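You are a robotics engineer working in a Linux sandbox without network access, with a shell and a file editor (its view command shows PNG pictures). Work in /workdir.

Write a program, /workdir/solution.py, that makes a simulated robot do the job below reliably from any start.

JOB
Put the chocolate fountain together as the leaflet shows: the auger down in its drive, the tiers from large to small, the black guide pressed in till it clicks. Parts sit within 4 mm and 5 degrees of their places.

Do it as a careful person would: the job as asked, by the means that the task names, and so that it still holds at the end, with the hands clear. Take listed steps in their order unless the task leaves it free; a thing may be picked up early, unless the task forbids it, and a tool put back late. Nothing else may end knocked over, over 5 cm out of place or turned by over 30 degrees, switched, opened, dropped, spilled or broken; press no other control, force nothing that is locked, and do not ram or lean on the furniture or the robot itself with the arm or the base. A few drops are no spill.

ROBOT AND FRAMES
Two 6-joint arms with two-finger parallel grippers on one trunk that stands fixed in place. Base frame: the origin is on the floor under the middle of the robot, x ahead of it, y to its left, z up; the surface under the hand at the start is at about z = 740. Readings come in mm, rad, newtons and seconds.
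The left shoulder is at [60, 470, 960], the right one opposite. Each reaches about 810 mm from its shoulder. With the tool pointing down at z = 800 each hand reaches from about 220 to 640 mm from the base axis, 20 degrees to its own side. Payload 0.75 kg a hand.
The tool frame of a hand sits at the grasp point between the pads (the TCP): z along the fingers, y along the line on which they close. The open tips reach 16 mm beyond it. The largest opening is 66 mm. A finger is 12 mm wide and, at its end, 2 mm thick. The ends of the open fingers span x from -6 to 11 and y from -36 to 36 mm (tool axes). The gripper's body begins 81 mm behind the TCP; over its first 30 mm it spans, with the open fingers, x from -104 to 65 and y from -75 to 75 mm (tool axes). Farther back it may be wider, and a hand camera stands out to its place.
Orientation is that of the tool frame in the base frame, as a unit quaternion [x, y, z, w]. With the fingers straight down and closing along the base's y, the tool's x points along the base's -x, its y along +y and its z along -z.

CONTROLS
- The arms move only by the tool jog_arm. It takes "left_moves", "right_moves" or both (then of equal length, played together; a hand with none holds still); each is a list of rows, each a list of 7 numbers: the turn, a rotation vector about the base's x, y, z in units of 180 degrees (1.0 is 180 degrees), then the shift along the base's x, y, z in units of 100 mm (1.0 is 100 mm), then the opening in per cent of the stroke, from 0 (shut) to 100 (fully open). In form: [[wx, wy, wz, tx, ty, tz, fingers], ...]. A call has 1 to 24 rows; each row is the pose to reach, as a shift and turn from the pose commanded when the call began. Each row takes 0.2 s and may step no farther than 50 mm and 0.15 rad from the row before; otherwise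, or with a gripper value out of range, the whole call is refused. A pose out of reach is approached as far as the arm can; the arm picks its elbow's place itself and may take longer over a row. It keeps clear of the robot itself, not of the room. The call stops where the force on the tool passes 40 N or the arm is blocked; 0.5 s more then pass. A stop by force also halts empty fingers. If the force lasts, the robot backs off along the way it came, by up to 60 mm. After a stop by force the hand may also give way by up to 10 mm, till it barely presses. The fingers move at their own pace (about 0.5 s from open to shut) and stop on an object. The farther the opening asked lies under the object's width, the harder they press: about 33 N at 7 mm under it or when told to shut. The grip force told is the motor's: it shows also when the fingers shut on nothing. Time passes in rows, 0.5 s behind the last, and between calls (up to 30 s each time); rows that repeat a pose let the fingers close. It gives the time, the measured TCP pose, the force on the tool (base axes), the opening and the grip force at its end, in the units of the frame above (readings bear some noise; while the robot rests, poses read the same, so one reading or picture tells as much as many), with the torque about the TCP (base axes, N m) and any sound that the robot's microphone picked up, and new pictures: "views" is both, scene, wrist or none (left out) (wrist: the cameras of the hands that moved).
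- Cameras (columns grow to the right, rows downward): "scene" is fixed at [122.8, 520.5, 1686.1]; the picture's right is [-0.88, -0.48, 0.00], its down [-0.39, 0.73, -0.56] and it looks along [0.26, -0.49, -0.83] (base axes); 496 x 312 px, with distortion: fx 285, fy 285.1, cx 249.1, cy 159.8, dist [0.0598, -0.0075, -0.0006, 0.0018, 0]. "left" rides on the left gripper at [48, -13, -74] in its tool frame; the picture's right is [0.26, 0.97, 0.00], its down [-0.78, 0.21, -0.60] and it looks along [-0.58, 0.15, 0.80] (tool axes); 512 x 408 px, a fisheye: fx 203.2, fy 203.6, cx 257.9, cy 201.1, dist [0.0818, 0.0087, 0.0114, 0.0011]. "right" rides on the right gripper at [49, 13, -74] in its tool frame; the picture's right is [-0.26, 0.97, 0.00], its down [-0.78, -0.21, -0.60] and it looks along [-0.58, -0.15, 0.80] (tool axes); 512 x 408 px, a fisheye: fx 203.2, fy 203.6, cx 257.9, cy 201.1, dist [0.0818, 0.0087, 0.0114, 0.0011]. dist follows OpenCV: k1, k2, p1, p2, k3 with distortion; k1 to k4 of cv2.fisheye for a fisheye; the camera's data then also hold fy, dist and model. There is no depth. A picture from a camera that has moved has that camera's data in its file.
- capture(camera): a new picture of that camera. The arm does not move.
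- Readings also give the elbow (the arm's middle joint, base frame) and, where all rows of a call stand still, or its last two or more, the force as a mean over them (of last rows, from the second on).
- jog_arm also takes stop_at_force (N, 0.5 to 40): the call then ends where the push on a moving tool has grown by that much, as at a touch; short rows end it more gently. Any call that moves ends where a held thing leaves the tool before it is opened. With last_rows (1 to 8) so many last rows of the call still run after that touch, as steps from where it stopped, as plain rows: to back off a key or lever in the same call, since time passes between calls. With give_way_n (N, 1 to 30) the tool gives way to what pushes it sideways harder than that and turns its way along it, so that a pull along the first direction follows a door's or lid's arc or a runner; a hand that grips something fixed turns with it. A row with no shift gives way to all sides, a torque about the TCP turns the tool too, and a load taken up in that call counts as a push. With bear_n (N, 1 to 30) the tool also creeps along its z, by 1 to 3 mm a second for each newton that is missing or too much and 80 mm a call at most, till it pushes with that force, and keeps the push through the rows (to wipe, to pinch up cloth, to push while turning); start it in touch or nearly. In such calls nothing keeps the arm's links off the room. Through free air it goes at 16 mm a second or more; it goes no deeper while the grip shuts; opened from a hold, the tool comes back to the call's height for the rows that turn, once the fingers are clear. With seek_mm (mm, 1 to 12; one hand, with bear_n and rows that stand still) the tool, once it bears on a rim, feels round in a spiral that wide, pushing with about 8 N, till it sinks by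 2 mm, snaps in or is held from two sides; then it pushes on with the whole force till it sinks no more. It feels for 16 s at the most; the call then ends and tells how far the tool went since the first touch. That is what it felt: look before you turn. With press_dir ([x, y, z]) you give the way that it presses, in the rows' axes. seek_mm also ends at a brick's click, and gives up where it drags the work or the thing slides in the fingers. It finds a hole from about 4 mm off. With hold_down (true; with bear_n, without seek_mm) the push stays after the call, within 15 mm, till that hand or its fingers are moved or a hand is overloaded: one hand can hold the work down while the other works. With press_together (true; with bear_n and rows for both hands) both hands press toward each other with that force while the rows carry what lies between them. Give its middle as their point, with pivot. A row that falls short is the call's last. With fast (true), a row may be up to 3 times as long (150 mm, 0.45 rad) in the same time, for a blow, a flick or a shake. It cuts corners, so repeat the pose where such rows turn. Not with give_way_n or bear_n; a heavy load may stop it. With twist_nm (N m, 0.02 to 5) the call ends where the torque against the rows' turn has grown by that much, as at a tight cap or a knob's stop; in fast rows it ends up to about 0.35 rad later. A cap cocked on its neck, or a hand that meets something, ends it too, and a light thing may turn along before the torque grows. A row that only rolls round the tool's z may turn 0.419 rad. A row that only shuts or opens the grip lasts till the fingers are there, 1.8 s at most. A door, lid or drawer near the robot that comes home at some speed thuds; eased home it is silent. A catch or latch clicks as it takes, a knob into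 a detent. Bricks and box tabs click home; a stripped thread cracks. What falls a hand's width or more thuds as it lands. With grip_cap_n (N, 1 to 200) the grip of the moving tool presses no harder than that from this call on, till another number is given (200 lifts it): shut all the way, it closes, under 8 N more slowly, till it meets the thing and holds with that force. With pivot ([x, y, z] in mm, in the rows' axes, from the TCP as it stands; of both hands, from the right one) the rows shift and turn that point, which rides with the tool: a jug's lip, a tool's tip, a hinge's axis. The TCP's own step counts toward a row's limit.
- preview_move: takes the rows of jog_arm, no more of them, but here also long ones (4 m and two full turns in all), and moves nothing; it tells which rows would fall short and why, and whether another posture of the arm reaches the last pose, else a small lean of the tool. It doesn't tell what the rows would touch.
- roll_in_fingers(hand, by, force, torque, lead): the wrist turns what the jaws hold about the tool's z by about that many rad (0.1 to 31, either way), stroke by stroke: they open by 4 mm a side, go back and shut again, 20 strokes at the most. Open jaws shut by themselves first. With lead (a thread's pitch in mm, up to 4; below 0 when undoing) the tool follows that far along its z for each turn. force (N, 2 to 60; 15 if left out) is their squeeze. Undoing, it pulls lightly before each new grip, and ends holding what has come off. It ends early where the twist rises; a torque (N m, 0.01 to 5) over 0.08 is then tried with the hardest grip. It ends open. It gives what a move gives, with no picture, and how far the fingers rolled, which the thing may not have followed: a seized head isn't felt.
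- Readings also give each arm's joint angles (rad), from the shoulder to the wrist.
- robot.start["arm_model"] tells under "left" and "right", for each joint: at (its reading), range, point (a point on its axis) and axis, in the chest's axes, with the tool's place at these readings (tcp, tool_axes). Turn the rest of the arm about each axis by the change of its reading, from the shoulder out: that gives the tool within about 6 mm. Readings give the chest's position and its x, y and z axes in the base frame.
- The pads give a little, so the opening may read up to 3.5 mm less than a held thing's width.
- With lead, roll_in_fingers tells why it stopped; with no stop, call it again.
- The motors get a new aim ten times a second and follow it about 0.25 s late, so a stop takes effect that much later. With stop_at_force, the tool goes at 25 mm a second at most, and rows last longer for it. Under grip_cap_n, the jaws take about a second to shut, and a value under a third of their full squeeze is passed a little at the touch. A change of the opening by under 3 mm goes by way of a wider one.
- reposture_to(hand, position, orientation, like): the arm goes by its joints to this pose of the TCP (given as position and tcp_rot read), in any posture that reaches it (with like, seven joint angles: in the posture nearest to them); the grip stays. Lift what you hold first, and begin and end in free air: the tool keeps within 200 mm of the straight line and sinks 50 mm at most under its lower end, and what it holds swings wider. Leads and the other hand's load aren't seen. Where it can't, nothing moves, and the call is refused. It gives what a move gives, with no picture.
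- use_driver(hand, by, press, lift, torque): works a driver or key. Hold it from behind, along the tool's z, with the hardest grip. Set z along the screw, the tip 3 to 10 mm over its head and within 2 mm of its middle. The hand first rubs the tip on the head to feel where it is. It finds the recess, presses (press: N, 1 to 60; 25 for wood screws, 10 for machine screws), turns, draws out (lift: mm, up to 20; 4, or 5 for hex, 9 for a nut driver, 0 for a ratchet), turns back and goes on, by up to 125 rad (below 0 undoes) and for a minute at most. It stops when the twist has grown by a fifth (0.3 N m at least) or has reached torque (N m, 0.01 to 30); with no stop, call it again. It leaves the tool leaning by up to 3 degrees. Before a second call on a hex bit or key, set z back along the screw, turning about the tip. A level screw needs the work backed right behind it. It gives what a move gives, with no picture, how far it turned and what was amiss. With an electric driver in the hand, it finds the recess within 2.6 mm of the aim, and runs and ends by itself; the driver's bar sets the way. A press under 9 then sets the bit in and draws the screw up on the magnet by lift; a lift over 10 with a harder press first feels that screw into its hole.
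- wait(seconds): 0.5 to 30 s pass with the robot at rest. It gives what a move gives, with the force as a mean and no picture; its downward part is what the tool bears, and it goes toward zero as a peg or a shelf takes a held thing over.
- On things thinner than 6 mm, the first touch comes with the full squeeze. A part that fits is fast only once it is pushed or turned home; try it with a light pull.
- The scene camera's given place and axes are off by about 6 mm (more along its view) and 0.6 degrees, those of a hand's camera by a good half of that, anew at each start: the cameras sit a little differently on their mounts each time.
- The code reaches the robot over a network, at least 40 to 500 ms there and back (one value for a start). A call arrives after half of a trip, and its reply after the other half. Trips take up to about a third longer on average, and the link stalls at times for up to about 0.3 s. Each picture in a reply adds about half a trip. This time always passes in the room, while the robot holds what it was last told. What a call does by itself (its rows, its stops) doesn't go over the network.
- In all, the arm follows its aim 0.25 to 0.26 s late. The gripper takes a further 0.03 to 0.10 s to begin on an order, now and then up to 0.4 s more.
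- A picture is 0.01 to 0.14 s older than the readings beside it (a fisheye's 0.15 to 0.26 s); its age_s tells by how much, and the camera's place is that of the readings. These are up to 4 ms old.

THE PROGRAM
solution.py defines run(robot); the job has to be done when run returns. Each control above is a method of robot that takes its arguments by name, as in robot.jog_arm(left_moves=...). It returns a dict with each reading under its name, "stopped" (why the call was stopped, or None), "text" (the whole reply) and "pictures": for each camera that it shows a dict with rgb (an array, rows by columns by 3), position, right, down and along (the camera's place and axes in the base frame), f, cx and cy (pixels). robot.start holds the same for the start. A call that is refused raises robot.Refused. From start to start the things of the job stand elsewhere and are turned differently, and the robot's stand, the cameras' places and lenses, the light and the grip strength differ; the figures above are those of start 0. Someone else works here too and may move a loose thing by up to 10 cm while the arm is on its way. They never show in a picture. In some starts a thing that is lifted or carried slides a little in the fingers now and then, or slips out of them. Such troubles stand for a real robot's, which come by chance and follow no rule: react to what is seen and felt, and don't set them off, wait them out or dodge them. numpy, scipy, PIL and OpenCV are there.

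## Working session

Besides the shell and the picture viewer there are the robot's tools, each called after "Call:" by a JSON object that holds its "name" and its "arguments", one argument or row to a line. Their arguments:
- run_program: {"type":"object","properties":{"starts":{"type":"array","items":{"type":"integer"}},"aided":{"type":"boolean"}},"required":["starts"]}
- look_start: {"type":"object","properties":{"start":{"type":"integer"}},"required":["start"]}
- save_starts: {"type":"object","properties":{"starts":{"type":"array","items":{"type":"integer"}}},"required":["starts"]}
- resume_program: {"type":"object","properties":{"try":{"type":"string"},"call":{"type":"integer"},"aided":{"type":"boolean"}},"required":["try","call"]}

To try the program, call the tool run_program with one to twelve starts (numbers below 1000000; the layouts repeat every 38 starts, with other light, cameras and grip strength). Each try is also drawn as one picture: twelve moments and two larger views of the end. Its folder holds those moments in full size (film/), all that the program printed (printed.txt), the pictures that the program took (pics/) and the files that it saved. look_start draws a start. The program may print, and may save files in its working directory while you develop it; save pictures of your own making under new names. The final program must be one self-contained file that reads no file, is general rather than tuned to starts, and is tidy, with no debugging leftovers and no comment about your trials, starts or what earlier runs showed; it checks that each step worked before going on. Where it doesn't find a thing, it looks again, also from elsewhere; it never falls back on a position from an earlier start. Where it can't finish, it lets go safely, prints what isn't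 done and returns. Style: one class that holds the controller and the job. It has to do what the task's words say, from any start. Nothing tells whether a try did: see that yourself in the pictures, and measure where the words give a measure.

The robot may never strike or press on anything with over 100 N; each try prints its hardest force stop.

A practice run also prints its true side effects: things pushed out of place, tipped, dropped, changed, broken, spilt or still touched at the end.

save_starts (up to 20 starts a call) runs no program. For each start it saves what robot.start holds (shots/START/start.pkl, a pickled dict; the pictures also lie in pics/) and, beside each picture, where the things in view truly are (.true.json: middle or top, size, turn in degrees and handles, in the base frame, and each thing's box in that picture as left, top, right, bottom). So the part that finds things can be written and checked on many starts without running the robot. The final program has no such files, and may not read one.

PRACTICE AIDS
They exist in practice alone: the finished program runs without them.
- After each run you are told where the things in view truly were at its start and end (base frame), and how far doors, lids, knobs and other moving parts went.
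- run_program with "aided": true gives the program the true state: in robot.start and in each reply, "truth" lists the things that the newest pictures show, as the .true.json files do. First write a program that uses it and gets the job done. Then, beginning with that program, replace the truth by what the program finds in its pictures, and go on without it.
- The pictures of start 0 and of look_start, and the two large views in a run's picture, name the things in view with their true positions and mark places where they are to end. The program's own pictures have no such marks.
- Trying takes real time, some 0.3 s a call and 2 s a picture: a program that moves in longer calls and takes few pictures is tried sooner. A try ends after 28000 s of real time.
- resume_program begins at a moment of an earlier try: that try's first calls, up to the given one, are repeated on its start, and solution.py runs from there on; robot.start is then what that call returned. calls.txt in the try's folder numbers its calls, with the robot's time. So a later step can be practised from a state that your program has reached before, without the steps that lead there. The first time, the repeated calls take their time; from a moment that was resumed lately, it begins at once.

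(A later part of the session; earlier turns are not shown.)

```bash
cd /workdir && cat src/d_arm.py src/e_parts.py src/f_control.py src/g_seeing.py
```

```text
# ---------------------------------------------------------------- the arms

UPPER_ARM, FOREARM, HAND = np.array([59.55, 0, 300]), 300.0, 199.7
JOINT_LOW = np.array([-2.9, -1.7, 0.4, -2.9, 0.2, -2.9])
JOINT_HIGH = np.array([2.9, 1.17, 3.0, 2.9, 2.1, 2.9])
LEVERS = np.array([600, 600, 450, 200, 220, 120])
JOINT_DOUBT = np.array([0.003, 0.004, 0.004, 0.008, 0.008, 0.008])
COMPLIANCE = np.array([4, 5.4, 4, 20, 3.4, 20]) * 1e-6
STROKE = 66.0


def spin(axis, angles):
    return turn(np.multiply.outer(angles, EYE[axis]).reshape(-1, 3)).reshape(np.shape(angles) + (3, 3))


def attitude(azimuth, pitch, roll=0.0):
    """The tool pitched up from straight down towards the azimuth, then rolled about its own z."""
    return spin(2, azimuth) @ spin(1, np.pi - np.asarray(pitch)) @ spin(2, roll)


def chain(shoulder, q):
    """Elbow, wrist, joint axes and tool frame for any array of joint angles."""
    q = np.asarray(q)
    waist = spin(2, q[..., 0])
    elbow = shoulder + waist @ spin(1, q[..., 1]) @ UPPER_ARM
    fore = waist @ spin(1, q[..., 1] + q[..., 2]) @ spin(2, q[..., 3])
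    wrist = elbow + FOREARM * fore[..., 2]
    hand = fore @ spin(1, q[..., 4]) @ spin(2, q[..., 5])
    axes = np.stack([waist[..., 2], waist[..., 1], waist[..., 1], fore[..., 2], fore[..., 1], hand[..., 2]], -2)
    return SimpleNamespace(elbow=elbow, wrist=wrist, axes=axes, tool=pose(hand, wrist + HAND * hand[..., 2]),
                           pivots=np.stack([shoulder + 0 * elbow] * 2 + [elbow] + [wrist] * 3, -2))


def joints_for(shoulder, tool):
    """Joint angles for any array of tool frames; NaN where the wrist is out of reach."""
    d = tool[..., :3, 3] - HAND * tool[..., :3, 2] - shoulder
    upper, bend = np.linalg.norm(UPPER_ARM), np.arctan2(UPPER_ARM[0], UPPER_ARM[2])
    c = ((d * d).sum(-1) - upper ** 2 - FOREARM ** 2) / (2 * upper * FOREARM)
    waist, elbow = np.arctan2(d[..., 1], d[..., 0]), np.arccos(np.clip(c, -1, 1))
    lift = (np.arctan2(np.hypot(d[..., 0], d[..., 1]), d[..., 2])
            - np.arctan2(FOREARM * np.sin(elbow), upper + FOREARM * np.cos(elbow)))
    m = np.swapaxes(spin(2, waist) @ spin(1, lift + elbow), -1, -2) @ tool[..., :3, :3]
    q = np.stack([waist, lift - bend, elbow + bend, np.arctan2(m[..., 1, 2], m[..., 0, 2]),
                  np.arccos(np.clip(m[..., 2, 2], -1, 1)), np.arctan2(m[..., 2, 1], -m[..., 2, 0])], -1)
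    return np.where((np.abs(c) < 1)[..., None], q, np.nan)


def joint_room(q):
    """How far the joints are from their nearest limit; negative where they cannot be taken."""
    return np.nan_to_num(np.minimum(q - JOINT_LOW, JOINT_HIGH - q).min(-1), nan=-1.0)


def joint_twists(links, point):
    """How a frame at this point moves with each joint, as columns."""
    return np.hstack([np.cross(links.axes, point - links.pivots), links.axes]).T


def joint_slack(shoulder, q):
    """How far each joint sags under its load, and how far its command must lead to make it slip."""
    links = chain(shoulder, q)
    centres = np.stack([shoulder + 0.75 * (links.elbow - shoulder), links.elbow + 0.62 * (links.wrist - links.elbow),
                        links.wrist + links.tool[..., :3, :3] @ [-8, 0, 85]], -2)
    weights = np.array([[1, 1, 1]] * 2 + [[0, 1, 1]] + [[0, 0, 1]] * 3) * [7.75, 7.26, 7.06]
    moments = weights @ centres - weights.sum(1)[:, None] * links.pivots
    torque = (np.cross(moments, -UP) * links.axes).sum(-1) / 1000
    sag = [0, 4.5, 7, 0, 2, 0] + torque * [0, 3, 0, 10, 0, 0]
    play = [2.3, 10, 6, 2.5, 4.5, 3.5] + np.abs(torque) * [0, 1.6, 0, 0, 0, 0]
    return sag / 1000, play / 1000


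def finger_balls():
    """Balls (x, y, z, radius) that fill the finger on the +y side, y counted from its pad."""
    balls = []
    for z in (14, 10.5, 7, 3, -2, -8, -15, -23, -33, -45, -59, -73):
        half = np.interp(z, [-81, -60, -50, 16], [22, 23, 27, 5])
        inner, outer = np.interp(z, [-55, 16], [7.5, 0]), np.interp(z, [-81, -42, 16], [30, 26, 2])
        radius = max(0.55 * (outer - inner), 2)
        reach = max(half - 0.85 * radius, 0)
        balls += [(3 + x, (inner + outer) / 2, z - 1, radius) for x in np.linspace(-reach, reach, 4 if z > -20 else 3)]
    return np.array(balls + [(21, y, -47, 11) for y in (10, 15, 20)])


FINGER_BALLS = finger_balls()
FINGER_EDGES = np.array([[(0.2, -1.3, 9.5), (-20.7, 4.5, -48.6)], [(9.5, 0, 15.5), (16.1, 14.2, -17.4)]])
PALM_BALLS = np.array([(x, y, -95, 18) for x in (-8, 21) for y in (-62, -37, -12, 12, 37, 62)]
                      + [(0, 0, z, 33) for z in (-125, -160, -195)]
                      + [(x, 0, -123, 29) for x in (-45, -75, -103)] + [(40, 0, -100, 22)], float)


def hand_balls(arm, width):
    finger = FINGER_BALLS + [0, width / 2, 0, 0]
    return np.vstack([finger, finger * [1, -1, 1, 1], PALM_BALLS, [(55, -15 * arm.side, -82, 13)]])


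def arm_balls(arm, q, width, load=None):
    """Centres and radii of balls that fill the arm at any array of joint angles, with those of a load."""
    links, f = chain(arm.shoulder, q), np.linspace(0, 1, 8)[:, None]
    hand = hand_balls(arm, width) if load is None else np.vstack([hand_balls(arm, width), load])
    elbow, wrist = links.elbow[..., None, :], links.wrist[..., None, :]
    centres = [arm.shoulder + f[3:-1] * (elbow - arm.shoulder), elbow + f * (wrist - elbow),
               hand[:, :3] @ np.swapaxes(links.tool[..., :3, :3], -1, -2) + links.tool[..., None, :3, 3]]
    return np.concatenate(centres, -2), np.r_[[45] * 5, [36] * 7, hand[:, 3]]


def load_balls(shape, grip):
    return np.c_[carry(grip, shape.balls[:, :3]), shape.balls[:, 3]]


# ---------------------------------------------------------------- how each part is held and where it goes

PAD_MIDDLE = 3.0
AZIMUTHS = np.radians(np.arange(-180, 180, 7.5))
DETOUR = 9.0


def handling(grasps, depth, width, opening, on, seat, gates, mouth=0):
    """How a part is held and fitted.

    Each grasp is (radius, height, pitch, roll): the fingers close there, `depth` beyond the TCP, on `width`.
    The part sits `seat` above the foot of the one it goes `on`. Its opening, at the height `mouth`, has to pass
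    a narrow place at each of the `gates`, which are heights above that seat.
    """
    radii, heights, pitches, rolls = np.array(grasps, float).T
    rotations, pinch = attitude(0.0, np.radians(pitches), np.radians(rolls)), np.array([PAD_MIDDLE, 0, depth])
    return SimpleNamespace(holds=pose(rotations, np.c_[-radii, 0 * radii, heights] - rotations @ pinch), pinch=pinch,
                           width=width, opening=opening, on=on, seat=seat, gates=gates, mouth=UP * mouth)


def across(height, *pitches):
    return [(0, height, pitch, 0) for pitch in pitches]


PARTS = {
    "basin": handling([(86, 26, 44, 90), (86, 26, 44, -90)], 4, 2, 26, "base", 75, [22]),
    "column": handling(across(137, 45, 55, 65, 75, 85), 2, 37.6, 66, "basin", 2.5, [19]),
    "auger": handling(across(201, 70, 80, 90, 100) + across(181, 80, 90), 8, 8, 36, "column", 5, [180, 156, 13]),
    "large": handling(across(36.7, 45, 53, 60, 66), 4, 50.2, 66, "column", 51, [110, 40.5], 24),
    "middle": handling(across(32.7, 45, 53, 60, 65), 4, 44.2, 66, "column", 95.5, [69, 36.3], 20),
    "small": handling(across(29.5, 45, 53, 60, 64), 4, 38.2, 62, "column", 135, [33], 17),
    "crown": handling(across(24, 45, 53, 60), 4, 53.8, 66, "column", 173, [12]),
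    "guide": handling(across(29, 35, 45, 53, 60), 7, 16, 40, "crown", 9, [30, 9]),
}


class Trouble(Exception):
    """A step that did not go as planned."""


class Fountain:
    """The controller of both arms and the job that they do."""

    def __init__(self, robot):
        self.robot, self.things, self.done, self.random = robot, {}, ["base"], np.random.default_rng(0)
        self.arms = [SimpleNamespace(name=name, side=side, offset=np.zeros(6), lead=np.zeros((2, 6)), aim=None,
                                     shoulder=np.add(robot.start["chest position"], [60, 470 * side, 0]),
                                     opening=STROKE, held=None, grip=None, turn=0.0)
                     for name, side in (("left", 1), ("right", -1))]
        self.clicked = False
        self.note(robot.start)
        for arm in self.arms:
            arm.mount = inverse(self.tool(arm)) @ make_shot(robot.start["pictures"][arm.name]).frame

    # ------------------------------------------------------------ readings and motion

    def note(self, reply):
        """Take over the readings of a reply; the tool's pose refines the coarse joint angles."""
        weights = np.array([4e-3] * 3 + [0.5] * 3)
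        for arm in self.arms:
            signs = np.array([-arm.side, 1, 1, -arm.side, 1, -arm.side])
            q = np.delete(reply[f"{arm.name}_joint angles"], 2) * signs
            told = pose(Rotation.from_quat(reply[f"{arm.name}_tcp_rot"]).as_matrix(), reply[f"{arm.name}_position"])
            links = chain(arm.shoulder, q)
            slope = weights[:, None] * joint_twists(links, links.tool[:3, 3])
            miss = weights * twist_between(links.tool, told)
            arm.read = q + np.linalg.solve(slope.T @ slope + np.eye(6), slope.T @ miss)
            arm.width = reply[f"{arm.name}_gripper_width"]
            arm.force = np.array(reply[f"{arm.name}_wrist_force"])
        heard = str(reply.get("heard"))
        self.clicked = "snap" in heard or "click" in heard or self.clicked and "pop" not in heard
        return reply

    def joints(self, arm):
        return arm.read + arm.offset

    def tool(self, arm):
        return chain(arm.shoulder, self.joints(arm)).tool

    def other(self, arm):
        return self.arms[arm is self.arms[0]]

    def send(self, arm, aims, **options):
        """Command a row for each of these joint aims, with more rows where a step would be too long."""
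        if arm.aim is None:
            here = chain(arm.shoulder, arm.read).tool
            self.note(self.robot.reposture_to(hand=arm.name, position=here[:3, 3].tolist(),
                                              orientation=Rotation.from_matrix(here[:3, :3]).as_quat().tolist()))
            arm.aim = joints_for(arm.shoulder, here)
        rows, last = [], arm.aim
        for aim in aims:
            step = twist_between(*chain(arm.shoulder, [last, aim]).tool)
            count = int(max(length(step[:3]) / 47, length(step[3:]) / 0.14)) + 1
            rows.extend(np.linspace(last, aim, count + 1)[1:])
            last = aim
        for batch in np.array_split(rows, (len(rows) + 23) // 24):
            origin, *frames = chain(arm.shoulder, np.vstack([arm.aim, batch])).tool
            steps = np.array([twist_between(origin, frame) for frame in frames])
            moves = np.c_[steps[:, 3:] / np.pi, steps[:, :3] / 100, np.full(len(steps), arm.opening * 100 / STROKE)]
            reply = self.note(self.robot.jog_arm(**{f"{arm.name}_moves": moves.tolist()}, **options))
            arm.aim = batch[-1]
            if reply["stopped"]:
                arm.aim = None
                break
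        return reply

    def drive(self, arm, path, learn=True, force=np.zeros(3)):
        """Follow a path of true joint angles, leading each joint by its sag, its friction and the force to exert."""
        aims, at, joints = [], arm.read, np.arange(6)
        links = chain(arm.shoulder, path[-1])
        strain = COMPLIANCE * (force @ joint_twists(links, links.tool[:3, 3])[:3])
        for want in np.asarray(path) - arm.offset:
            way = np.where(np.abs(want - at) * LEVERS > 0.25, np.sign(want - at), 0)
            sag, play = joint_slack(arm.shoulder, want)
            side = (way > 0).astype(int)
            lead = way * (play + arm.lead[side, joints])
            aims.append(want - sag + lead + strain)
            at = np.where(way != 0, want, at)
        reply = self.send(arm, aims + [aims[-1]] * 2 + [aims[-1] - 0.6 * lead])
        if reply["stopped"]:
            raise Trouble(f"the {arm.name} arm was stopped: {reply['stopped']}")
        if learn:
            miss = np.clip(way * (want - arm.read), -0.008, 0.008)
            arm.lead[side, joints] = np.clip(arm.lead[side, joints] + 0.3 * miss, -0.008, 0.012)
        return reply

    def line(self, arm, goal, step=20.0, learn=False):
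        """Move the tool straight to the goal frame."""
        start = self.tool(arm)
        twist = twist_between(start, goal)
        shares = eased(max(length(twist[:3]), 250 * length(twist[3:])) / step)
        path = joints_for(arm.shoulder, twisted(start, shares * twist))
        if joint_room(path).min() < -0.12 or np.abs(np.diff(np.vstack([self.joints(arm), path]), axis=0)).max() > 1:
            raise Trouble(f"the {arm.name} arm cannot follow a straight line there")
        self.drive(arm, path, learn)

    def settle(self, arm, goal, point=np.zeros(3), within=1.0, tries=5):
        """Bring a point that rides with the tool to where the goal frame puts it, by small turns of the joints."""
        for _ in range(tries):
            links = chain(arm.shoulder, self.joints(arm))
            here = carry(links.tool, point)
            miss = np.r_[carry(goal, point) - here, twist_between(links.tool, goal)[3:]]
            if length(miss[:3]) < within and length(miss[3:]) < 0.02:
                break
            weights = np.array([1, 1, 1, 25, 25, 25]) * (1 if length(miss[3:]) < 0.02 else np.repeat([1, 6], 3))
            slope = weights[:, None] * joint_twists(links, here)
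            turns = np.linalg.solve(slope.T @ slope + 1500 * np.eye(6), slope.T @ (weights * miss))
            self.drive(arm, [self.joints(arm) + turns])

    def set_fingers(self, arm, opening, **options):
        arm.opening = float(np.clip(opening, 0, STROKE))
        self.send(arm, [arm.aim if arm.aim is not None else arm.read] * 3, **options)

    # ------------------------------------------------------------ keeping clear

    def load(self, arm):
        return None if arm.held is None else load_balls(self.things[arm.held].shape, arm.grip)

    def clearance(self, arm, q, width, load=None, skip=(), others=None):
        """The least gap between the arm and everything else, for any array of joint angles.

        `others` are the postures of the other arm to keep clear of; by default its present one.
        """
        centres, radii = arm_balls(arm, np.nan_to_num(q), width, load)
        board = local(self.things["board"].frame, centres)
        gaps = np.min([PLATFORM.gap(centres)] + [shape.gap(board) for shape in SURROUNDINGS], 0)
        for name, thing in self.things.items():
            if name not in skip and all(name != a.held for a in self.arms):
                gaps = np.minimum(gaps, thing.shape.gap(local(thing.frame, centres)))
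        other = self.other(arm)
        spare, cargo = (-5, None) if other.held in skip else (8, self.load(other))
        for posture in [self.joints(other)] if others is None else others:
            places, sizes = arm_balls(other, posture, other.width, cargo)
            distances, nearest = cKDTree(places).query(centres, k=3, distance_upper_bound=130)
            gaps = np.minimum(gaps, (distances - np.r_[sizes, 0][nearest]).min(-1) - spare)
        return np.where(joint_room(q) > -0.12, (gaps - radii).min(-1), -99)

    def route(self, arm, goal, margin=25.0):
        """Corners of a path in joint space that keeps clear of everything and keeps a held part upright."""
        start, width, load = self.joints(arm), max(arm.width, 0), self.load(arm)
        if joint_room(goal) < -0.12:
            return None
        first, last = chain(arm.shoulder, [start, goal]).tool
        end_gaps = np.minimum(self.clearance(arm, [start, goal], width, load), margin) - 2

        def passable(a, b):
            path = np.linspace(a, b, int(length((b - a) * LEVERS) / 18) + 3)
            tools = chain(arm.shoulder, path).tool
            need = np.minimum(end_gaps[0] + 0.2 * length(tools[:, :3, 3] - first[:3, 3]),
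                              end_gaps[1] + 0.2 * length(tools[:, :3, 3] - last[:3, 3]))
            upright = np.maximum(tools[:, 2, :3] @ first[2, :3], tools[:, 2, :3] @ last[2, :3]).min()
            level = load is None or upright > min(0.93, np.sqrt(0.5 + 0.5 * first[2, :3] @ last[2, :3]) - 0.03)
            return level and (self.clearance(arm, path, width, load) >= np.minimum(need, margin)).all()

        for count, spread in ((60, 50), (150, 90), (400, 130)):
            shares = np.clip(self.random.uniform(-0.3, 1.3, (count, 1)), 0, 1)
            tools = twisted(first, shares * twist_between(first, last))
            shifts = spread * (self.random.normal(size=(count, 3)) + [-0.3, 0, 1.2])
            nodes = joints_for(arm.shoulder, pose(spin(2, self.random.normal(size=count) * spread / 200)
                                                  @ tools[:, :3, :3], tools[:, :3, 3] + shifts))
            nodes = nodes[joint_room(nodes) > 0.05]
            nodes = np.vstack([start, goal, nodes[self.clearance(arm, nodes, width, load) > margin + 5]])
            costs, checked = length((nodes[:, None] - nodes) * LEVERS) + 40, set()
            for _ in range(2 * count):
                before = shortest_path(costs, indices=1, return_predecessors=True, method="D")[1]
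                if before[0] < 0:
                    break
                order = [0]
                while order[-1] != 1:
                    order.append(before[order[-1]])
                for a, b in zip(order, order[1:]):
                    if (a, b) not in checked and not passable(nodes[a], nodes[b]):
                        costs[a, b] = costs[b, a] = 0
                        break
                    checked.add((a, b))
                else:
                    return nodes[order]
        return None

    # ------------------------------------------------------------ looking

    def calibrate_mount(self, arm):
        """Find where the camera really sits on the hand, from the edges of the open fingers."""
        shot = make_shot(self.robot.start["pictures"][arm.name])
        shot.frame, shot.free = arm.mount, {"mount": np.diag([3, 3, 3, 0.004, 0.004, 0.004])}
        edges = FINGER_EDGES + [0, arm.width / 2, 0]
        fingers = body(block((0, 0, 0), (0, 0, 0), lambda eye: np.vstack([edges, edges * [1, -1, 1]])), pose())
        fit_outlines([shot], [fingers], 22, 200)
        if fingers.support > 0.7:
            arm.mount = shot.frame

    def shot_of(self, picture, arm=None):
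        """A picture just taken by this arm's camera, or by the fixed one, with what the arms hide in it."""
        shot = make_shot(picture)
        if arm:
            shot.arm, shot.read, shot.frame = arm, arm.read, self.tool(arm) @ arm.mount
            cover(shot, carry(self.tool(arm), [(24, y, -95) for y in range(-72, 73, 6)]), np.full(25, 12.0))
        for each in self.arms:
            cover(shot, *arm_balls(each, self.joints(each), each.width))
        return shot

    def photograph(self, *arms):
        self.note(self.robot.wait(seconds=0.5))
        return [self.shot_of(self.robot.capture(camera=arm.name)["pictures"][arm.name], arm) for arm in arms]

    def measure(self, shots, doubts, search=8.0, drift=1.0):
        """Fit the arms' joint offsets, and the things named in doubts (mm across, mm up, rad), to the shots."""
        sigma = drift * JOINT_DOUBT
        for number, shot in enumerate(shots):
            links = chain(shot.arm.shoulder, shot.read + shot.arm.offset)
            shot.frame = links.tool @ shot.arm.mount
            shot.free = {shot.arm.name: joint_twists(links, shot.frame[:3, 3]) * sigma,
                         number: np.diag([0.4, 0.4, 0.4, 0.002, 0.002, 0.002])}
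        for name, thing in self.things.items():
            across, up, lean = doubts.get(name, (0.7, 0.3, 0))
            thing.free, centre = {}, carry(thing.frame, thing.shape.middle)
            for arm in self.arms:
                if arm.held == name:
                    links = chain(arm.shoulder, self.joints(arm))
                    thing.frame, centre = links.tool @ arm.grip, links.tool[:3, 3]
                    thing.free[arm.name] = joint_twists(links, thing.frame[:3, 3]) * sigma
            tilts = [UP] if thing.shape.profile is None else thing.frame[:3, :2].T
            thing.free[name] = np.c_[slides(np.diag([across, across, up])), lean * twists(thing.frame, tilts, centre)]
        before = {name: thing.frame for name, thing in self.things.items()}
        result = fit_outlines(shots, list(self.things.values()), search)
        for name, thing in self.things.items():
            thing.seen = thing.frame
            if name not in doubts:
                thing.frame = before[name]
        for arm in self.arms:
            arm.offset = arm.offset + sigma * result.value.get(arm.name, 0)
            if arm.held:
                thing = self.things[arm.held]
                arm.grip = inverse(self.tool(arm)) @ thing.seen if arm.held in doubts else arm.grip
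                thing.frame = self.tool(arm) @ arm.grip
        return result

    def confirm(self, name, shots, doubts, search):
        """Measure, and make sure that the named part shows where it is thought to be."""
        self.measure(shots, doubts, search)
        if self.things[name].support < 0.35:
            raise Trouble(f"the {name} is not where it was expected")
```

```bash
cd /workdir && cat src/h_handling.py src/j_job.py
```

```text
    # ------------------------------------------------------------ choosing postures

    def rate(self, arm, tools, width, load=None, skip=(), others=(), reserve=0.0):
        """The cost of sequences of tool frames (..., steps, 4, 4); infinite where they cannot be followed."""
        q = joints_for(arm.shoulder, tools)
        room = joint_room(q - reserve * np.array([0, 0, 1, 0, 0.3, 0])).min(-1)
        swing, gap = np.abs(np.diff(np.nan_to_num(q), axis=-2)).max((-1, -2)), np.zeros(room.shape)
        possible = (room > 0) & (swing < 0.8)
        if possible.any():
            gap[possible] = self.clearance(arm, q[possible], width, load, skip, others).min(-1)
        cost = 0.1 / (np.clip(room, 0, 0.5) + 0.05) + 15 / np.clip(gap + 2, 1, 35) + swing
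        return np.where(gap > 1.5, cost, np.inf)

    def place_costs(self, arm, name, frame, holds, rise, reserve=0.0):
        """Tool frames and costs, by hold and azimuth, for lowering a part to frame from `rise` above."""
        tools = frame @ pose(spin(2, AZIMUTHS)) @ holds[:, None]
        steps = [shifted(tools, height * UP) for height in np.linspace(rise, 0, 4)] + [backed(tools, 45)]
        width = min(PARTS[name].width + 14, STROKE)
        return tools, self.rate(arm, np.stack(steps, -3), width, skip=(name, "board"), reserve=reserve)

    def passage(self, start, end):
        """The cost of carrying a part from one posture to another: the forearm should not have to roll over."""
        roll = np.nan_to_num(np.abs(start - end)[..., 3])
        return 0.2 * roll + 4 * np.maximum(roll - 1.8, 0)

    def seat(self, name):
        return self.things[PARTS[name].on].frame @ pose(EYE, PARTS[name].seat * UP)

    def rise(self, name):
        """How far above its seat a part is clear of all that is already assembled."""
        tops = [self.things[n].frame[2, 3] + SHAPES[n].height for n in self.done]
        return max(tops) + 20 - self.seat(name)[2, 3]

    def plan(self, arm, name, frame, others=()):
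        """The cost and the tool frame of the best grasp of a part at frame, with a view to fitting it."""
        part = PARTS[name]
        grasps = frame @ pose(spin(2, AZIMUTHS)) @ part.holds[:, None]
        steps = np.stack([backed(grasps, 65), backed(grasps, 30), grasps, shifted(grasps, 50 * UP * (not others))], -3)
        taking = self.rate(arm, steps, part.opening, skip=(name, "board"), others=others, reserve=0.2)
        if not np.isfinite(taking).any():
            return np.inf, None
        places, fitting = self.place_costs(arm, name, self.seat(name), part.holds, self.rise(name), 0.22)
        fitting = fitting[:, None] + self.passage(joints_for(arm.shoulder, grasps)[:, :, None],
                                                  joints_for(arm.shoulder, places)[:, None])
        detour = DETOUR
        if name == "auger":
            fitting = np.where(np.cos(6 * (AZIMUTHS[:, None] - AZIMUTHS)) > 0.99, fitting, np.inf)
            detour = DETOUR * np.where((part.holds @ np.r_[part.pinch, 1])[:, 2:3] > 190, 2, 1)
        costs = taking + np.minimum(fitting.min(-1), detour)
        return costs.min(), grasps[np.unravel_index(costs.argmin(), costs.shape)]

    def ways_to(self, arm, frame, rise, keyed=False):
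        """The frames that the held part can be brought to by turning frame about its axis, with costs, best first."""
        tools, costs = self.place_costs(arm, arm.held, frame, inverse(arm.grip)[None], rise)
        costs = costs[0] + self.passage(self.joints(arm), joints_for(arm.shoulder, tools[0]))
        usable = np.isfinite(costs) & ((np.cos(6 * AZIMUTHS) > 0.99) | (not keyed))
        return [(costs[i], tools[0, i] @ arm.grip) for i in np.argsort(costs) if usable[i]]

    def meeting_places(self, arm):
        """Where the held part might pass to the other hand: in the air for the auger, else on the board."""
        if arm.held == "auger":
            return [pose(EYE, (x, y, z)) for x in (330, 410) for y in (-90, 0, 90) for z in (900, 960)]
        board = self.things["board"].frame
        spots = carry(board, [(x, y, 0) for x in range(-170, 171, 15) for y in range(-400, 401, 15)])
        gaps = np.min([175 - np.abs(local(board, spots)[:, 0])]
                      + [thing.shape.gap(local(thing.frame, spots + UP * height)) - 12 for height in (5, 40, 110)
                         for name, thing in self.things.items() if name not in ("board", arm.held)], 0)
        gaps -= SHAPES[arm.held].radius
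        costs = np.where(gaps > 3, np.max([length(spots - a.shoulder) for a in self.arms], 0) - 2 * np.minimum(gaps, 50),
                         np.inf)
        places = []
        while len(places) < 10 and np.isfinite(costs).any():
            places.append(pose(EYE, spots[costs.argmin()]))
            costs[length(spots - places[-1][:3, 3]) < 40] = np.inf
        return places

    def viewpoints(self, arm, points, others=None, across=None):
        """The postures from which the arm's camera best shows these points, if given across a direction."""
        count, middle = 2500, points.mean(0)
        towards = np.arctan2(*(middle - arm.shoulder)[1::-1]) + self.random.normal(size=count) * 0.6
        dip, distance = self.random.uniform(0.1, 0.9, count), self.random.uniform(130, 380, count)
        sight = attitude(towards, np.pi / 2 - dip, self.random.uniform(-2, 2, count))
        eyes, rotations = middle - distance[:, None] * sight[..., 2], sight @ spin(1, self.random.uniform(0, 0.3, count))
        q = joints_for(arm.shoulder, pose(rotations, eyes - rotations @ arm.mount[:3, 3]))
        cost = distance / 100 + 2 * np.abs(dip - 0.45) + 0.001 * length((q - self.joints(arm)) * LEVERS)
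        if across is not None:
            cost += 3 * (np.cos(towards) * across[0] + np.sin(towards) * across[1]) ** 2
        rays = unit(np.einsum("nki,nij->nkj", points - eyes[:, None], rotations))
        framed = (np.abs(rays[..., 1]) < 0.6) & (rays[..., 0] > -0.33) & (rays[..., 0] < 0.15)
        cost = np.where(joint_room(q) > 0.03, cost + 4 * (1 - framed.mean(1)), np.inf)
        best = np.argsort(cost)[:250]
        best = best[np.isfinite(cost[best])]
        best = best[self.clearance(arm, q[best], STROKE, others=others) > 28] if len(best) else best
        other = self.other(arm)
        balls, radii = arm_balls(other, others[-1] if others else self.joints(other), other.width)
        for i in best:
            rays = points - eyes[i]
            along = np.clip((balls - eyes[i]) @ rays.T / length(rays) ** 2, 0, 1)
            blocked = (length(eyes[i] + along[..., None] * rays - balls[:, None]) < radii[:, None]).any(0)
            cost[i] += 4 * blocked.mean()
        return [q[i] for i in best[np.argsort(cost[best])][:4]]

    def travel_to_any(self, arm, postures):
        """Go to the first of the postures that there is a free way to, and tell which it was."""
        for number, q in enumerate(postures):
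            corners = self.route(arm, q)
            if corners is not None:
                step = 42 if arm.held is None else 32
                self.drive(arm, np.vstack([a + (b - a) * eased(length((b - a) * LEVERS) / step)
                                           for a, b in zip(corners, corners[1:])]))
                return number
        return None

    def travel(self, arm, *tools):
        number = self.travel_to_any(arm, joints_for(arm.shoulder, np.array(tools)))
        if number is None:
            raise Trouble(f"no free way for the {arm.name} arm")
        return number

    def watch(self, arm, points, others=None, across=None):
        arm.opening = STROKE
        return self.travel_to_any(arm, self.viewpoints(arm, points, others, across)) is not None

    def park(self, arm):
        rest = pose(attitude(-0.4 * arm.side, 0.45), arm.shoulder + [270, -70 * arm.side, 170])
        if length(rest[:3, 3] - self.tool(arm)[:3, 3]) > 40:
            self.travel(arm, rest)

    # ------------------------------------------------------------ taking and passing on

    def grips(self, arm, name):
        return arm.width > 0.8 and abs(arm.width + 1.3 - PARTS[name].width) < 0.15 * PARTS[name].width + 3.5

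    def pick(self, arm, name, tool):
        """Take a part with this grasp, from the board or from the other hand."""
        part, thing, other = PARTS[name], self.things[name], self.other(arm)
        hold = inverse(thing.frame) @ tool
        if other.held is None:
            self.park(other)
        arm.opening = part.opening
        self.travel(arm, backed(tool, 65))
        for distance, doubt, search in ((28, 4, 14), (0, 2, 6)):
            doubts = (1, 1, 0.02) if other.held else (doubt, 0.3, 0.002)
            self.confirm(name, self.photograph(arm, *[other] * bool(other.held)), {name: doubts}, search)
            goal = backed(thing.frame @ hold, distance)
            self.line(arm, goal, 8, True)
            self.settle(arm, goal, part.pinch, 1.5)
        arm.grip = inverse(self.tool(arm)) @ thing.frame
        self.set_fingers(arm, 0)
        self.set_fingers(arm, 0)
        if not self.grips(arm, name):
            raise Trouble(f"the fingers closed to {arm.width:.0f} mm on the {name}")
        arm.held = name
        if other.held:
            self.let_go(other)
        else:
            self.line(arm, shifted(self.tool(arm), (65 if name == "auger" else 50) * UP), 10)
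        self.confirm(name, self.photograph(arm), {name: (2, 1.5, 0.05)}, 16)

    def let_go(self, arm):
        name, arm.held = arm.held, None
        self.set_fingers(arm, PARTS[name].width + 16)
        self.line(arm, backed(self.tool(arm), 45), 10)

    def pass_on(self, arm):
        """Bring the held part to where the other hand can best take it; tell that hand's grasp."""
        name, other, options = arm.held, self.other(arm), []
        for place in self.meeting_places(arm):
            for cost, frame in self.ways_to(arm, place, 40)[:9 if name == "auger" else 1:3]:
                others = [joints_for(arm.shoulder, frame @ inverse(arm.grip))] if name == "auger" else []
                if self.clearance(arm, joints_for(arm.shoulder, shifted(frame, 40 * UP) @ inverse(arm.grip)), arm.width,
                                  self.load(arm), others=[]) > 12:
                    options.append((cost + self.plan(other, name, frame, others)[0], frame))
        frames = [frame for cost, frame in sorted(options, key=lambda option: option[0]) if np.isfinite(cost)][:4]
        if not frames:
            raise Trouble(f"no place to pass the {name} to the other hand")
        lift = UP * (0 if name == "auger" else 40)
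        frame = frames[self.travel(arm, *[shifted(f, lift) @ inverse(arm.grip) for f in frames])]
        self.confirm(name, self.photograph(arm), {name: (1, 1, 0.03)}, 10)
        if name != "auger":
            self.line(arm, shifted(frame, 10 * UP) @ inverse(arm.grip), 8)
            self.line(arm, shifted(frame, -4 * UP) @ inverse(arm.grip), 3)
            self.things[name].frame = pose(EYE, np.r_[(self.tool(arm) @ arm.grip)[:2, 3], frame[2, 3]])
            self.let_go(arm)
            self.confirm(name, self.photograph(arm), {name: (2, 0.3, 0.002)}, 10)
            self.line(arm, shifted(self.tool(arm), 30 * UP))

    # ------------------------------------------------------------ fitting

    def goal(self, arm, height, shift=(0, 0), yaw=0.0):
        """The tool frame that puts the held part so high above its seat."""
        return self.seat(arm.held) @ pose(spin(2, arm.turn + yaw), np.r_[shift, height]) @ inverse(arm.grip)

    def miss(self, arm):
        """Where the mouth of the held part is, from its place on the seat."""
        mouth = PARTS[arm.held].mouth
        return local(self.seat(arm.held), carry(self.tool(arm) @ arm.grip, mouth)) - mouth

    def look_at_fit(self, arm, search=6.0, doubt=1.0):
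        on = PARTS[arm.held].on
        doubts = {arm.held: (doubt, doubt, 0.02 * doubt), on: (1, 0.3, 0 if on == "base" else 0.01)}
        self.confirm(arm.held, self.photograph(*self.arms), doubts, search)

    def align(self, arm, height):
        mouth = PARTS[arm.held].mouth
        self.lower(arm, height + 1)
        for _ in range(3):
            self.settle(arm, self.goal(arm, height), carry(arm.grip, mouth), 1.2)
            self.look_at_fit(arm)
            if length(self.miss(arm)[:2]) < 2.5:
                break
        self.settle(arm, self.goal(arm, height), carry(arm.grip, mouth), 0.8)

    def feel_round(self, arm, height, radius, swing):
        """Circle once with the held part under a light push, turning it to and fro by `swing`."""
        tools = [self.goal(arm, height - 0.2 * a, radius * np.array([np.cos(a), np.sin(a)]), swing * np.sin(a))
                 for a in np.linspace(0, 2 * np.pi, 13)] + [self.goal(arm, height - 2)]
        path = joints_for(arm.shoulder, np.array(tools))
        self.drive(arm, path[joint_room(path) > -0.12], False)

    def lower(self, arm, height, gate=None):
        """Lower the held part in short strokes, feeling round where it catches; tell whether it got there.

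        With a gate, it has got there once it is clearly below that height.
        """
        while self.miss(arm)[2] > height + 4:
            aim = max(self.miss(arm)[2] - 13, height)
            enough = gate - 4 if gate is not None and aim == height else aim + 5
            self.line(arm, self.goal(arm, aim), 3.5)
            for radius in (1.2, 2.2, 3.2):
                if self.miss(arm)[2] > enough:
                    self.feel_round(arm, aim, radius, 0.15 * radius * (arm.held == "auger" and aim < 30))
            if self.miss(arm)[2] > enough or aim == height:
                return self.miss(arm)[2] <= enough
        return True

    def thread(self, arm, gate):
        """Bring the held part past a narrow place."""
        for _ in range(4):
            self.align(arm, gate + 7)
            if self.lower(arm, max(gate - 8, -2), gate):
                return
        raise Trouble(f"the {arm.held} does not slide on")

    def fit(self, arm, ways):
        """Put the held part on its seat, turned as in one of these frames, while the other hand watches."""
        name, other, self.clicked = arm.held, self.other(arm), False
        part, seat, rise = PARTS[name], self.seat(name), self.rise(name)
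        frame = ways[self.travel(arm, *[shifted(frame, rise * UP) @ inverse(arm.grip) for frame in ways])]
        arm.turn = turn_of(seat[:3, :3].T @ frame[:3, :3])[2]
        level = part.gates[0 if name == "auger" else -1] + part.mouth[2]
        points = carry(seat, [(x, y, level + z) for x, y in ((-25, 0), (25, 0), (0, -25), (0, 25)) for z in (-10, 30)])
        postures = [joints_for(arm.shoulder, self.goal(arm, height)) for height in (rise, rise / 2, 0, part.gates[-1])]
        self.watch(other, points, postures, unit(self.tool(arm)[:2, 2]))
        self.look_at_fit(arm, 7 if name == "auger" else 14, 2)
        for gate in part.gates:
            self.thread(arm, gate)
        self.lower(arm, 1)
        self.line(arm, self.goal(arm, -3), 4)
        self.look_at_fit(arm)
        if name == "guide":
            self.press(arm)
        elif self.miss(arm)[2] > 5:
            raise Trouble(f"the {name} does not go down to its seat")
        self.drive(arm, [self.joints(arm)], False)
        self.things[name].frame = self.seat(name) @ pose(spin(2, arm.turn * (name == "auger")))
        self.let_go(arm)
        self.confirm(name, self.photograph(*self.arms), {name: (1, 2, 0.02)}, 10)
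        self.done.append(name)

    def press(self, arm):
        """Press the held guide straight down, a little harder each time, till it clicks."""
        for force in (4, 8, 12, 16):
            if not self.clicked:
                self.drive(arm, [joints_for(arm.shoulder, shifted(self.tool(arm), -2 * UP))] * 3, False, -force * UP)
        if not self.clicked:
            raise Trouble("the guide does not click")

    # ------------------------------------------------------------ the job

    def advance(self, name):
        """Take the next step with a part: take it, fit it, or pass it to the other hand."""
        holder = next((arm for arm in self.arms if arm.held), None)
        if holder:
            ways = self.ways_to(holder, self.seat(name), self.rise(name), name == "auger")
            if ways and ways[0][0] < DETOUR:
                return self.fit(holder, [frame for _, frame in ways[:4]])
            self.pass_on(holder)
            if not holder.held:
                return None
        takers = [arm for arm in self.arms if arm is not holder]
        plans = [self.plan(arm, name, self.things[name].frame, [self.joints(holder)] if holder else []) for arm in takers]
        best = np.argmin([cost for cost, _ in plans])
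        if plans[best][1] is None:
            raise Trouble(f"the {name} is out of reach")
        return self.pick(takers[best], name, plans[best][1])

    def recover(self, name):
        """After a mishap: draw a held part clear, or draw the empty hands back and look for the part."""
        self.note(self.robot.wait(seconds=1.0))
        for arm in self.arms:
            if arm.held and not self.grips(arm, name):
                arm.held = None
            if arm.held:
                if length(self.miss(arm)[:2]) < 15 and self.miss(arm)[2] < self.rise(name) - 10:
                    self.line(arm, shifted(self.tool(arm), (self.rise(name) - self.miss(arm)[2]) * UP), 8)
                self.measure(self.photograph(arm), {name: (3, 3, 0.1)}, 20)
            elif arm.opening == 0:
                self.set_fingers(arm, PARTS[name].opening)
                self.line(arm, backed(self.tool(arm), 50), 10)
        if not any(arm.held for arm in self.arms):
            self.locate(name)

    def install(self, name):
        mishaps = 0
        for _ in range(20):
            try:
                if mishaps % 2:
                    mishaps += 1
                    self.recover(name)
                self.advance(name)
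            except Trouble as trouble:
                print(f"{name}: {trouble}")
                mishaps += 1 + mishaps % 2
            if name in self.done or mishaps > 8:
                break
        return name in self.done
```

```bash
cd /workdir && cat lib.py dev.py summ.py sheet.py t1.py; cat solution.py; ls runs; nproc; free -g
```

```text
# dev: load all src parts into one namespace
import glob as _g, pickle, json
_src=''.join(open(_f).read() for _f in sorted(_g.glob('/workdir/src/[a-z]_*.py')))
import linecache as _lc; _lc.cache['<src>']=(len(_src),None,_src.splitlines(True),'<src>')
exec(compile(_src,'<src>','exec'))
np.set_printoptions(linewidth=200,suppress=True,precision=1)
NAMES={'fountain base':'base','fountain basin':'basin','fountain column':'column','fountain auger':'auger','large tier':'large','middle tier':'middle','small tier':'small','fountain crown':'crown','auger guide':'guide','walnut serving board':'board','auger holder':'holder','fountain leaflet':'leaflet'}
def load(f): return pickle.load(open(f,'rb'))
def save(f,im): cv2.imwrite(f,im[...,::-1])
def truth(st):
    T={}
    for c in ['scene','left','right']:
        for t in json.load(open(f'/workdir/shots/{st%38}/pics/000_{c}.true.json'))['things']: T[NAMES[t['name']]]=t
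    return T
def tile(ims,cols):
    while len(ims)%cols: ims=ims+[0*ims[0]]
    return np.vstack([np.hstack(ims[k:k+cols]) for k in range(0,len(ims),cols)])
def dark_mask(shot):
    g=cv2.GaussianBlur(shot.rgb.max(2),(0,0),1.5)<62
    g=cv2.morphologyEx(g.astype(np.uint8),cv2.MORPH_OPEN,np.ones((7,7),np.uint8))
    n,lab=cv2.connectedComponents(g); keep=set(lab[330:].ravel()); keep.discard(0)
    shot.depth*=cv2.dilate(np.isin(lab,list(keep)).astype(np.uint8),np.ones((7,7),np.uint8))==0
def overlay(shot,bodies,size=600,focus=None,pad=15,gamma=0.7,box=None,spacing=4,flip=True):
    cols=[(0,255,0),(255,0,255),(0,255,255),(255,255,0),(255,80,0),(0,100,255)]
    U=[project(shot,visible_edges(shot,b.frame,b,bodies,spacing)[0]) if getattr(b,'only',None) in (None,shot) else np.zeros((0,2)) for b in bodies]
    if box is not None: c,half=np.array(box[:2]),box[2]
    elif focus is None or not sum(len(U[i]) for i in focus): c,half=np.array(shot.rgb.shape[1::-1])/2,shot.rgb.shape[1]/2
    else: uv=np.vstack([U[i] for i in focus]); c=(uv.min(0)+uv.max(0))/2; half=(uv.max(0)-uv.min(0)).max()/2+pad
    s=size/(2*half)*(-1 if flip and shot.fisheye else 1); A=np.array([[s,0,size/2-s*c[0]],[0,s,size/2-s*c[1]]])
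    im=cv2.warpAffine((255*(shot.rgb/255.)**gamma).astype(np.uint8),A,(size,size),flags=cv2.INTER_CUBIC)
    for k,uv in enumerate(U):
        for p in uv@A[:,:2].T+A[:,2]: cv2.circle(im,(int(p[0]*16),int(p[1]*16)),17,cols[k%6],-1,cv2.LINE_AA,4)
    return im

def true_frame(name,t):
    if name=='board': return pose(spin(2,np.radians(t['yaw']+90)),t['centre'][:2]+[754])
    F=pose(spin(2,np.radians(t['yaw'])),t['centre'][:2]+[t['foot_top_z'][0]])
    return F@pose(EYE,(0,5,0)) if name=='base' else F
import os,re,copy,time
def start_number(): return int(re.search(r'start(\d+)',os.getcwd()).group(1))
def freeze(things): return {n:(t.frame.copy(),getattr(t,'seen',t.frame).copy(),t.support,t.count) for n,t in things.items()}
def thaw(d,seen=True):
    out={}
    for n,(f,s,sup,c) in d.items(): out[n]=body(SHAPES[n],s if seen else f); out[n].support=sup; out[n].count=c
    return out
def bare(shot):
    s=copy.copy(shot); s.arm=SimpleNamespace(**{k:v for k,v in vars(shot.arm).items()}); s.image=None; s.depth=np.minimum(shot.depth,6e4).astype(np.uint16); return s
def revive(s):
    s.image=cv2.GaussianBlur((s.rgb.astype(np.float32)/255)**2.2,(0,0),0.6); s.depth=s.depth.astype(np.float32); return s
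from lib import *
import traceback
LOG=open('log.txt','a') if '/runs/' in os.getcwd() else None
def log(*a):
    if LOG: print(*a,file=LOG,flush=True)
class Counted:
    def __init__(s,robot): s.r=robot; s.n=0; s.start=robot.start; s.Refused=robot.Refused; s.last=robot.start; s.truth={}
    def __getattr__(s,k):
        def call(**kw):
            s.n+=1; o=getattr(s.r,k)(**kw); s.last=o
            if o.get('truth'): s.truth.update({NAMES[t['name']]:t for t in (o['truth']['things'] if isinstance(o['truth'],dict) else o['truth'])})
            extra={a:b for a,b in o.items() if a not in('text','pictures','truth','stopped','t','taken','stops so far') and not a.startswith(('left_','right_','chest','stopped')) and 'joints allow' not in a}
            if extra or o.get('stopped'): log('  [%d %s t=%s]'%(s.n,k,o.get('t')),o.get('stopped'),str(extra)[:300])
            return o
        return call
def traced(name,show):
    def f(s,*a,**k):
        log(f'{name} #{s.robot.n} ',show(s,*a,**k)); return getattr(Fountain,name)(s,*a,**k)
    return f
class Dev(Fountain):
    n=0
    def __init__(s,robot,state=None):
        if state is None: super().__init__(Counted(robot))
        else:
            d=load(state); s.robot=Counted(robot); s.robot.n=d['n']; s.__dict__.update(d['rest']); s.things=thaw(d['things'],False); s.note(s.robot.r.wait(seconds=.5)); s.robot.n+=1
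    def mark(s,tag):
        pickle.dump(dict(n=s.robot.n,rest={k:v for k,v in s.__dict__.items() if k not in('robot','things')},things=freeze(s.things)),open(f'state_{tag}.pkl','wb')); log('mark',tag,s.robot.n)
    def keep(s,shots,tag='',before=None):
        pickle.dump(dict(tag=tag,shots=[bare(x) for x in shots],things=freeze(s.things),arms=s.arms,before=before,truth=dict(s.robot.truth)),open('look%03d.pkl'%s.n,'wb')); s.n+=1
    def measure(s,shots,doubts,*a,**k):
        snap=dict(things=freeze(s.things),arms=copy.deepcopy(s.arms),args=(doubts,a,k))
        before={n:s.things[n].frame if all(x.held!=n for x in s.arms) else [s.tool(x)@x.grip for x in s.arms if x.held==n][0] for n in doubts}
        r=super().measure(shots,doubts,*a,**k); s.keep(shots,list(doubts),snap)
        if doubts: log('  look',s.n-1,*[f"{n} {s.things[n].support:.2f}/{s.things[n].count} d{twist_between(before[n],s.things[n].frame)[:3]} tilt{np.degrees(s.things[n].frame[:2,2])}" for n in list(doubts)[:2]])
        return r
    pick=traced('pick',lambda s,arm,name,tool:f"{name} {arm.name} pitch {np.degrees(np.arccos(-tool[2,2])):.0f} az {np.degrees(np.arctan2(tool[1,2],tool[0,2])):.0f} at {s.things[name].frame[:3,3]}")
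    pass_on=traced('pass_on',lambda s,arm:arm.name)
    fit=traced('fit',lambda s,arm,ways:f"{arm.held} {arm.name} width {arm.width}")
    thread=traced('thread',lambda s,arm,gate:gate)
    let_go=traced('let_go',lambda s,arm:f"{arm.held} {arm.width}")
    def drive(s,arm,path,learn=True,*a,**k):
        r=super().drive(arm,path,learn,*a,**k)
        if arm.held and not learn and length(s.miss(arm)[:2])<15: log('    ->',len(path),s.miss(arm),'F',arm.force,'w',arm.width)
        return r
    def watch(s,arm,points,*a,**k):
        ok=super().watch(arm,points,*a,**k); log('  watch',ok,(s.tool(arm)@arm.mount)[:3,3]-points.mean(0)); return ok
    def aided_survey(s):
        T=truth(start_number())
        s.things={n:body(SHAPES[n],true_frame(n,t)) for n,t in T.items() if n in SHAPES}
        for arm in s.arms: s.calibrate_mount(arm)
        for arm in s.arms:
            y=s.things['board'].frame[1,3]; mine=[]
            for p,az,pitch in [((340,y+arm.side*150,1090),0,25),((400,y+arm.side*260,1060),-arm.side*35,35),((300,arm.side*380,1130),-arm.side*10,15)]:
                if s.travel_to_any(arm,[joints_for(arm.shoulder,pose(attitude(np.radians(az),np.radians(pitch)),p))]) is None: continue
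                mine+=s.photograph(arm)
                if len(mine)==1: s.measure(mine,{},45,5)
                else: s.measure(mine[-1:],{},20,2)
            s.measure(mine,{},8,4)
            log(arm.name,arm.offset*1e3,{n:round(t.support,2) for n,t in s.things.items()})
    def locate(s,name):
        s.robot.capture(camera='scene'); t=s.robot.truth[name]; log('LOCATE',name,t)
        if t['tilt']>5:
            for arm in s.arms: s.park(arm)
            for arm in s.arms:
                for k in range(2):
                    if s.watch(arm,np.array([t['centre']])+[[30,0,0],[-30,0,0],[0,30,0],[0,-30,0]],None,unit(s.tool(arm)[:2,2])): s.keep(s.photograph(arm),[name])
                s.park(arm)
        if t['tilt']>5: raise SystemExit(f'{name} tilted {t}')
        s.things[name].frame=true_frame(name,t)
    def advance(s,name):
        try: return super().advance(name)
        except Trouble as e: log('TROUBLE',name,e); raise
    def job(s):
        for name in PARTS:
            if name in s.done: continue
            try: ok=s.install(name)
            except BaseException as e: log(traceback.format_exc()); print('CRASH',name,repr(e)); ok=False
            if not ok: print('FAILED',name); s.mark('fail'); break
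            t=s.robot.truth.get(name,{}); log('SEATED',name,local(s.seat(name),s.things[name].frame[:3,3]),{k:t.get(k) for k in('centre','tilt','foot_top_z','yaw')})
            s.mark(name); log('wall',round(time.time()-T0),'cpu',round(time.process_time()))
        else:
            for arm in s.arms: s.park(arm)
            print('ALL DONE')
        print('wall',round(time.time()-T0),'cpu',round(time.process_time()))
T0=time.time()
import sys,glob,re
for d in sorted(glob.glob(f'/workdir/runs/{sys.argv[1]}_start*'),key=lambda d:int(d.split('start')[1])):
    L=open(d+'/log.txt').read().split('\n'); out=[]; cur=None; feel=0; thr=0
    for l in L:
        if l.startswith('pick'): out.append(l.split()[3][0].upper())
        if l.startswith('    -> 14 '): feel+=1
        if l.startswith('SEATED'):
            m=re.search(r"'foot_top_z': \[(\d+)",l); out.append(f"{l.split()[1][:3]}{m.group(1) if m else ''}"+(f'~{feel}' if feel else '')+' |'); feel=0
        if l.startswith('TROUBLE'): out.append('\n    !'+re.sub(r'stopped in row \d+ \(\w+ hand\): |; the commanded.*|\(the readings.*','',l[8:])+'\n   ')
        if l.startswith('LOCATE'): out.append('@'+''.join(re.findall(r"'centre': (\[.*?\])|$",l)[:1])+' tilt'+''.join(re.findall(r"'tilt': (\d+)",l)))
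        if "'heard'" in l: out.append('<'+re.search(r"'heard': '(.*?)'",l).group(1)+'>')
    print(d.split('start')[1],' '.join(out),[l for l in L if l.startswith('wall')][-1:])
from lib import *
import sys,glob
run=sorted(glob.glob(f'/workdir/runs/{sys.argv[1]}*'))[-1]; ims=[]; size=int(sys.argv[3]) if len(sys.argv)>3 else 400
for k in eval(sys.argv[2]):
    d=load(f'{run}/look{k:03d}.pkl'); B=thaw(d['things']); names=list(B)
    for s in d['shots']:
        im=overlay(revive(s),list(B.values()),size,focus=[names.index(n) for n in d['tag'][:1]] or None,pad=30,spacing=6); cv2.putText(im,f"{k} {s.arm.name}",(4,16),0,.55,(255,0,0),2); ims.append(im)
save('/workdir/v/a.png',tile(ims,min(len(ims),1600//size)))
from dev import *
ims=[]; E=[]
for st in range(38):
    S=load(f'shots/{st}/start.pkl'); f=Fountain(SimpleNamespace(start=S)); T=true_frame('board',truth(st)['board'])
    s=wood_only(f.shot_of(S['pictures']['scene']))
    b=body(SHAPES['board'],pose(EYE,(460,100,754))); b.free={'b':np.diag([50,80,0,0,0,.03])}
    fit_outlines([s],[b],45,400)
    tw=twist_between(T,b.frame); E.append(np.r_[tw[:2],np.degrees(tw[5]),b.support*100,b.count,S['left_position'][2],S['right_position'][2],truth(st)['base']['yaw']])
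    if st%4==0 or length(tw[:2])>30:
        s.rgb=((s.image-.2)/.3*200).astype(np.uint8)//2+s.rgb//2; ims.append(overlay(s,[b],400,spacing=8,gamma=1))
print(np.round(E).astype(int).T)
save('v/a.png',tile(ims[:12],4))
import sys; sys.path.insert(0,'/workdir')
from dev import *
def run(robot):
    f=Dev(robot); f.aided_survey(); f.job()
002_start1
004_start8
005_start8
006_start4
007_start4
008_start4
009_start12
009_start20
009_start4
010_start20
011_start4
012_start4
013_start0
014_start0
015_start0
016_start0
017_start0
018_start0
019_start0
020_start0
021_start0
022_start0
023_start2
023_start3
023_start5
024_start1
024_start10
024_start11
024_start12
024_start13
024_start14
024_start15
024_start38
024_start4
024_start6
024_start8
024_start9
2
               total        used        free      shared  buff/cache   available
Mem:               3           0           2           0           0           3
Swap:              0           0           0
```

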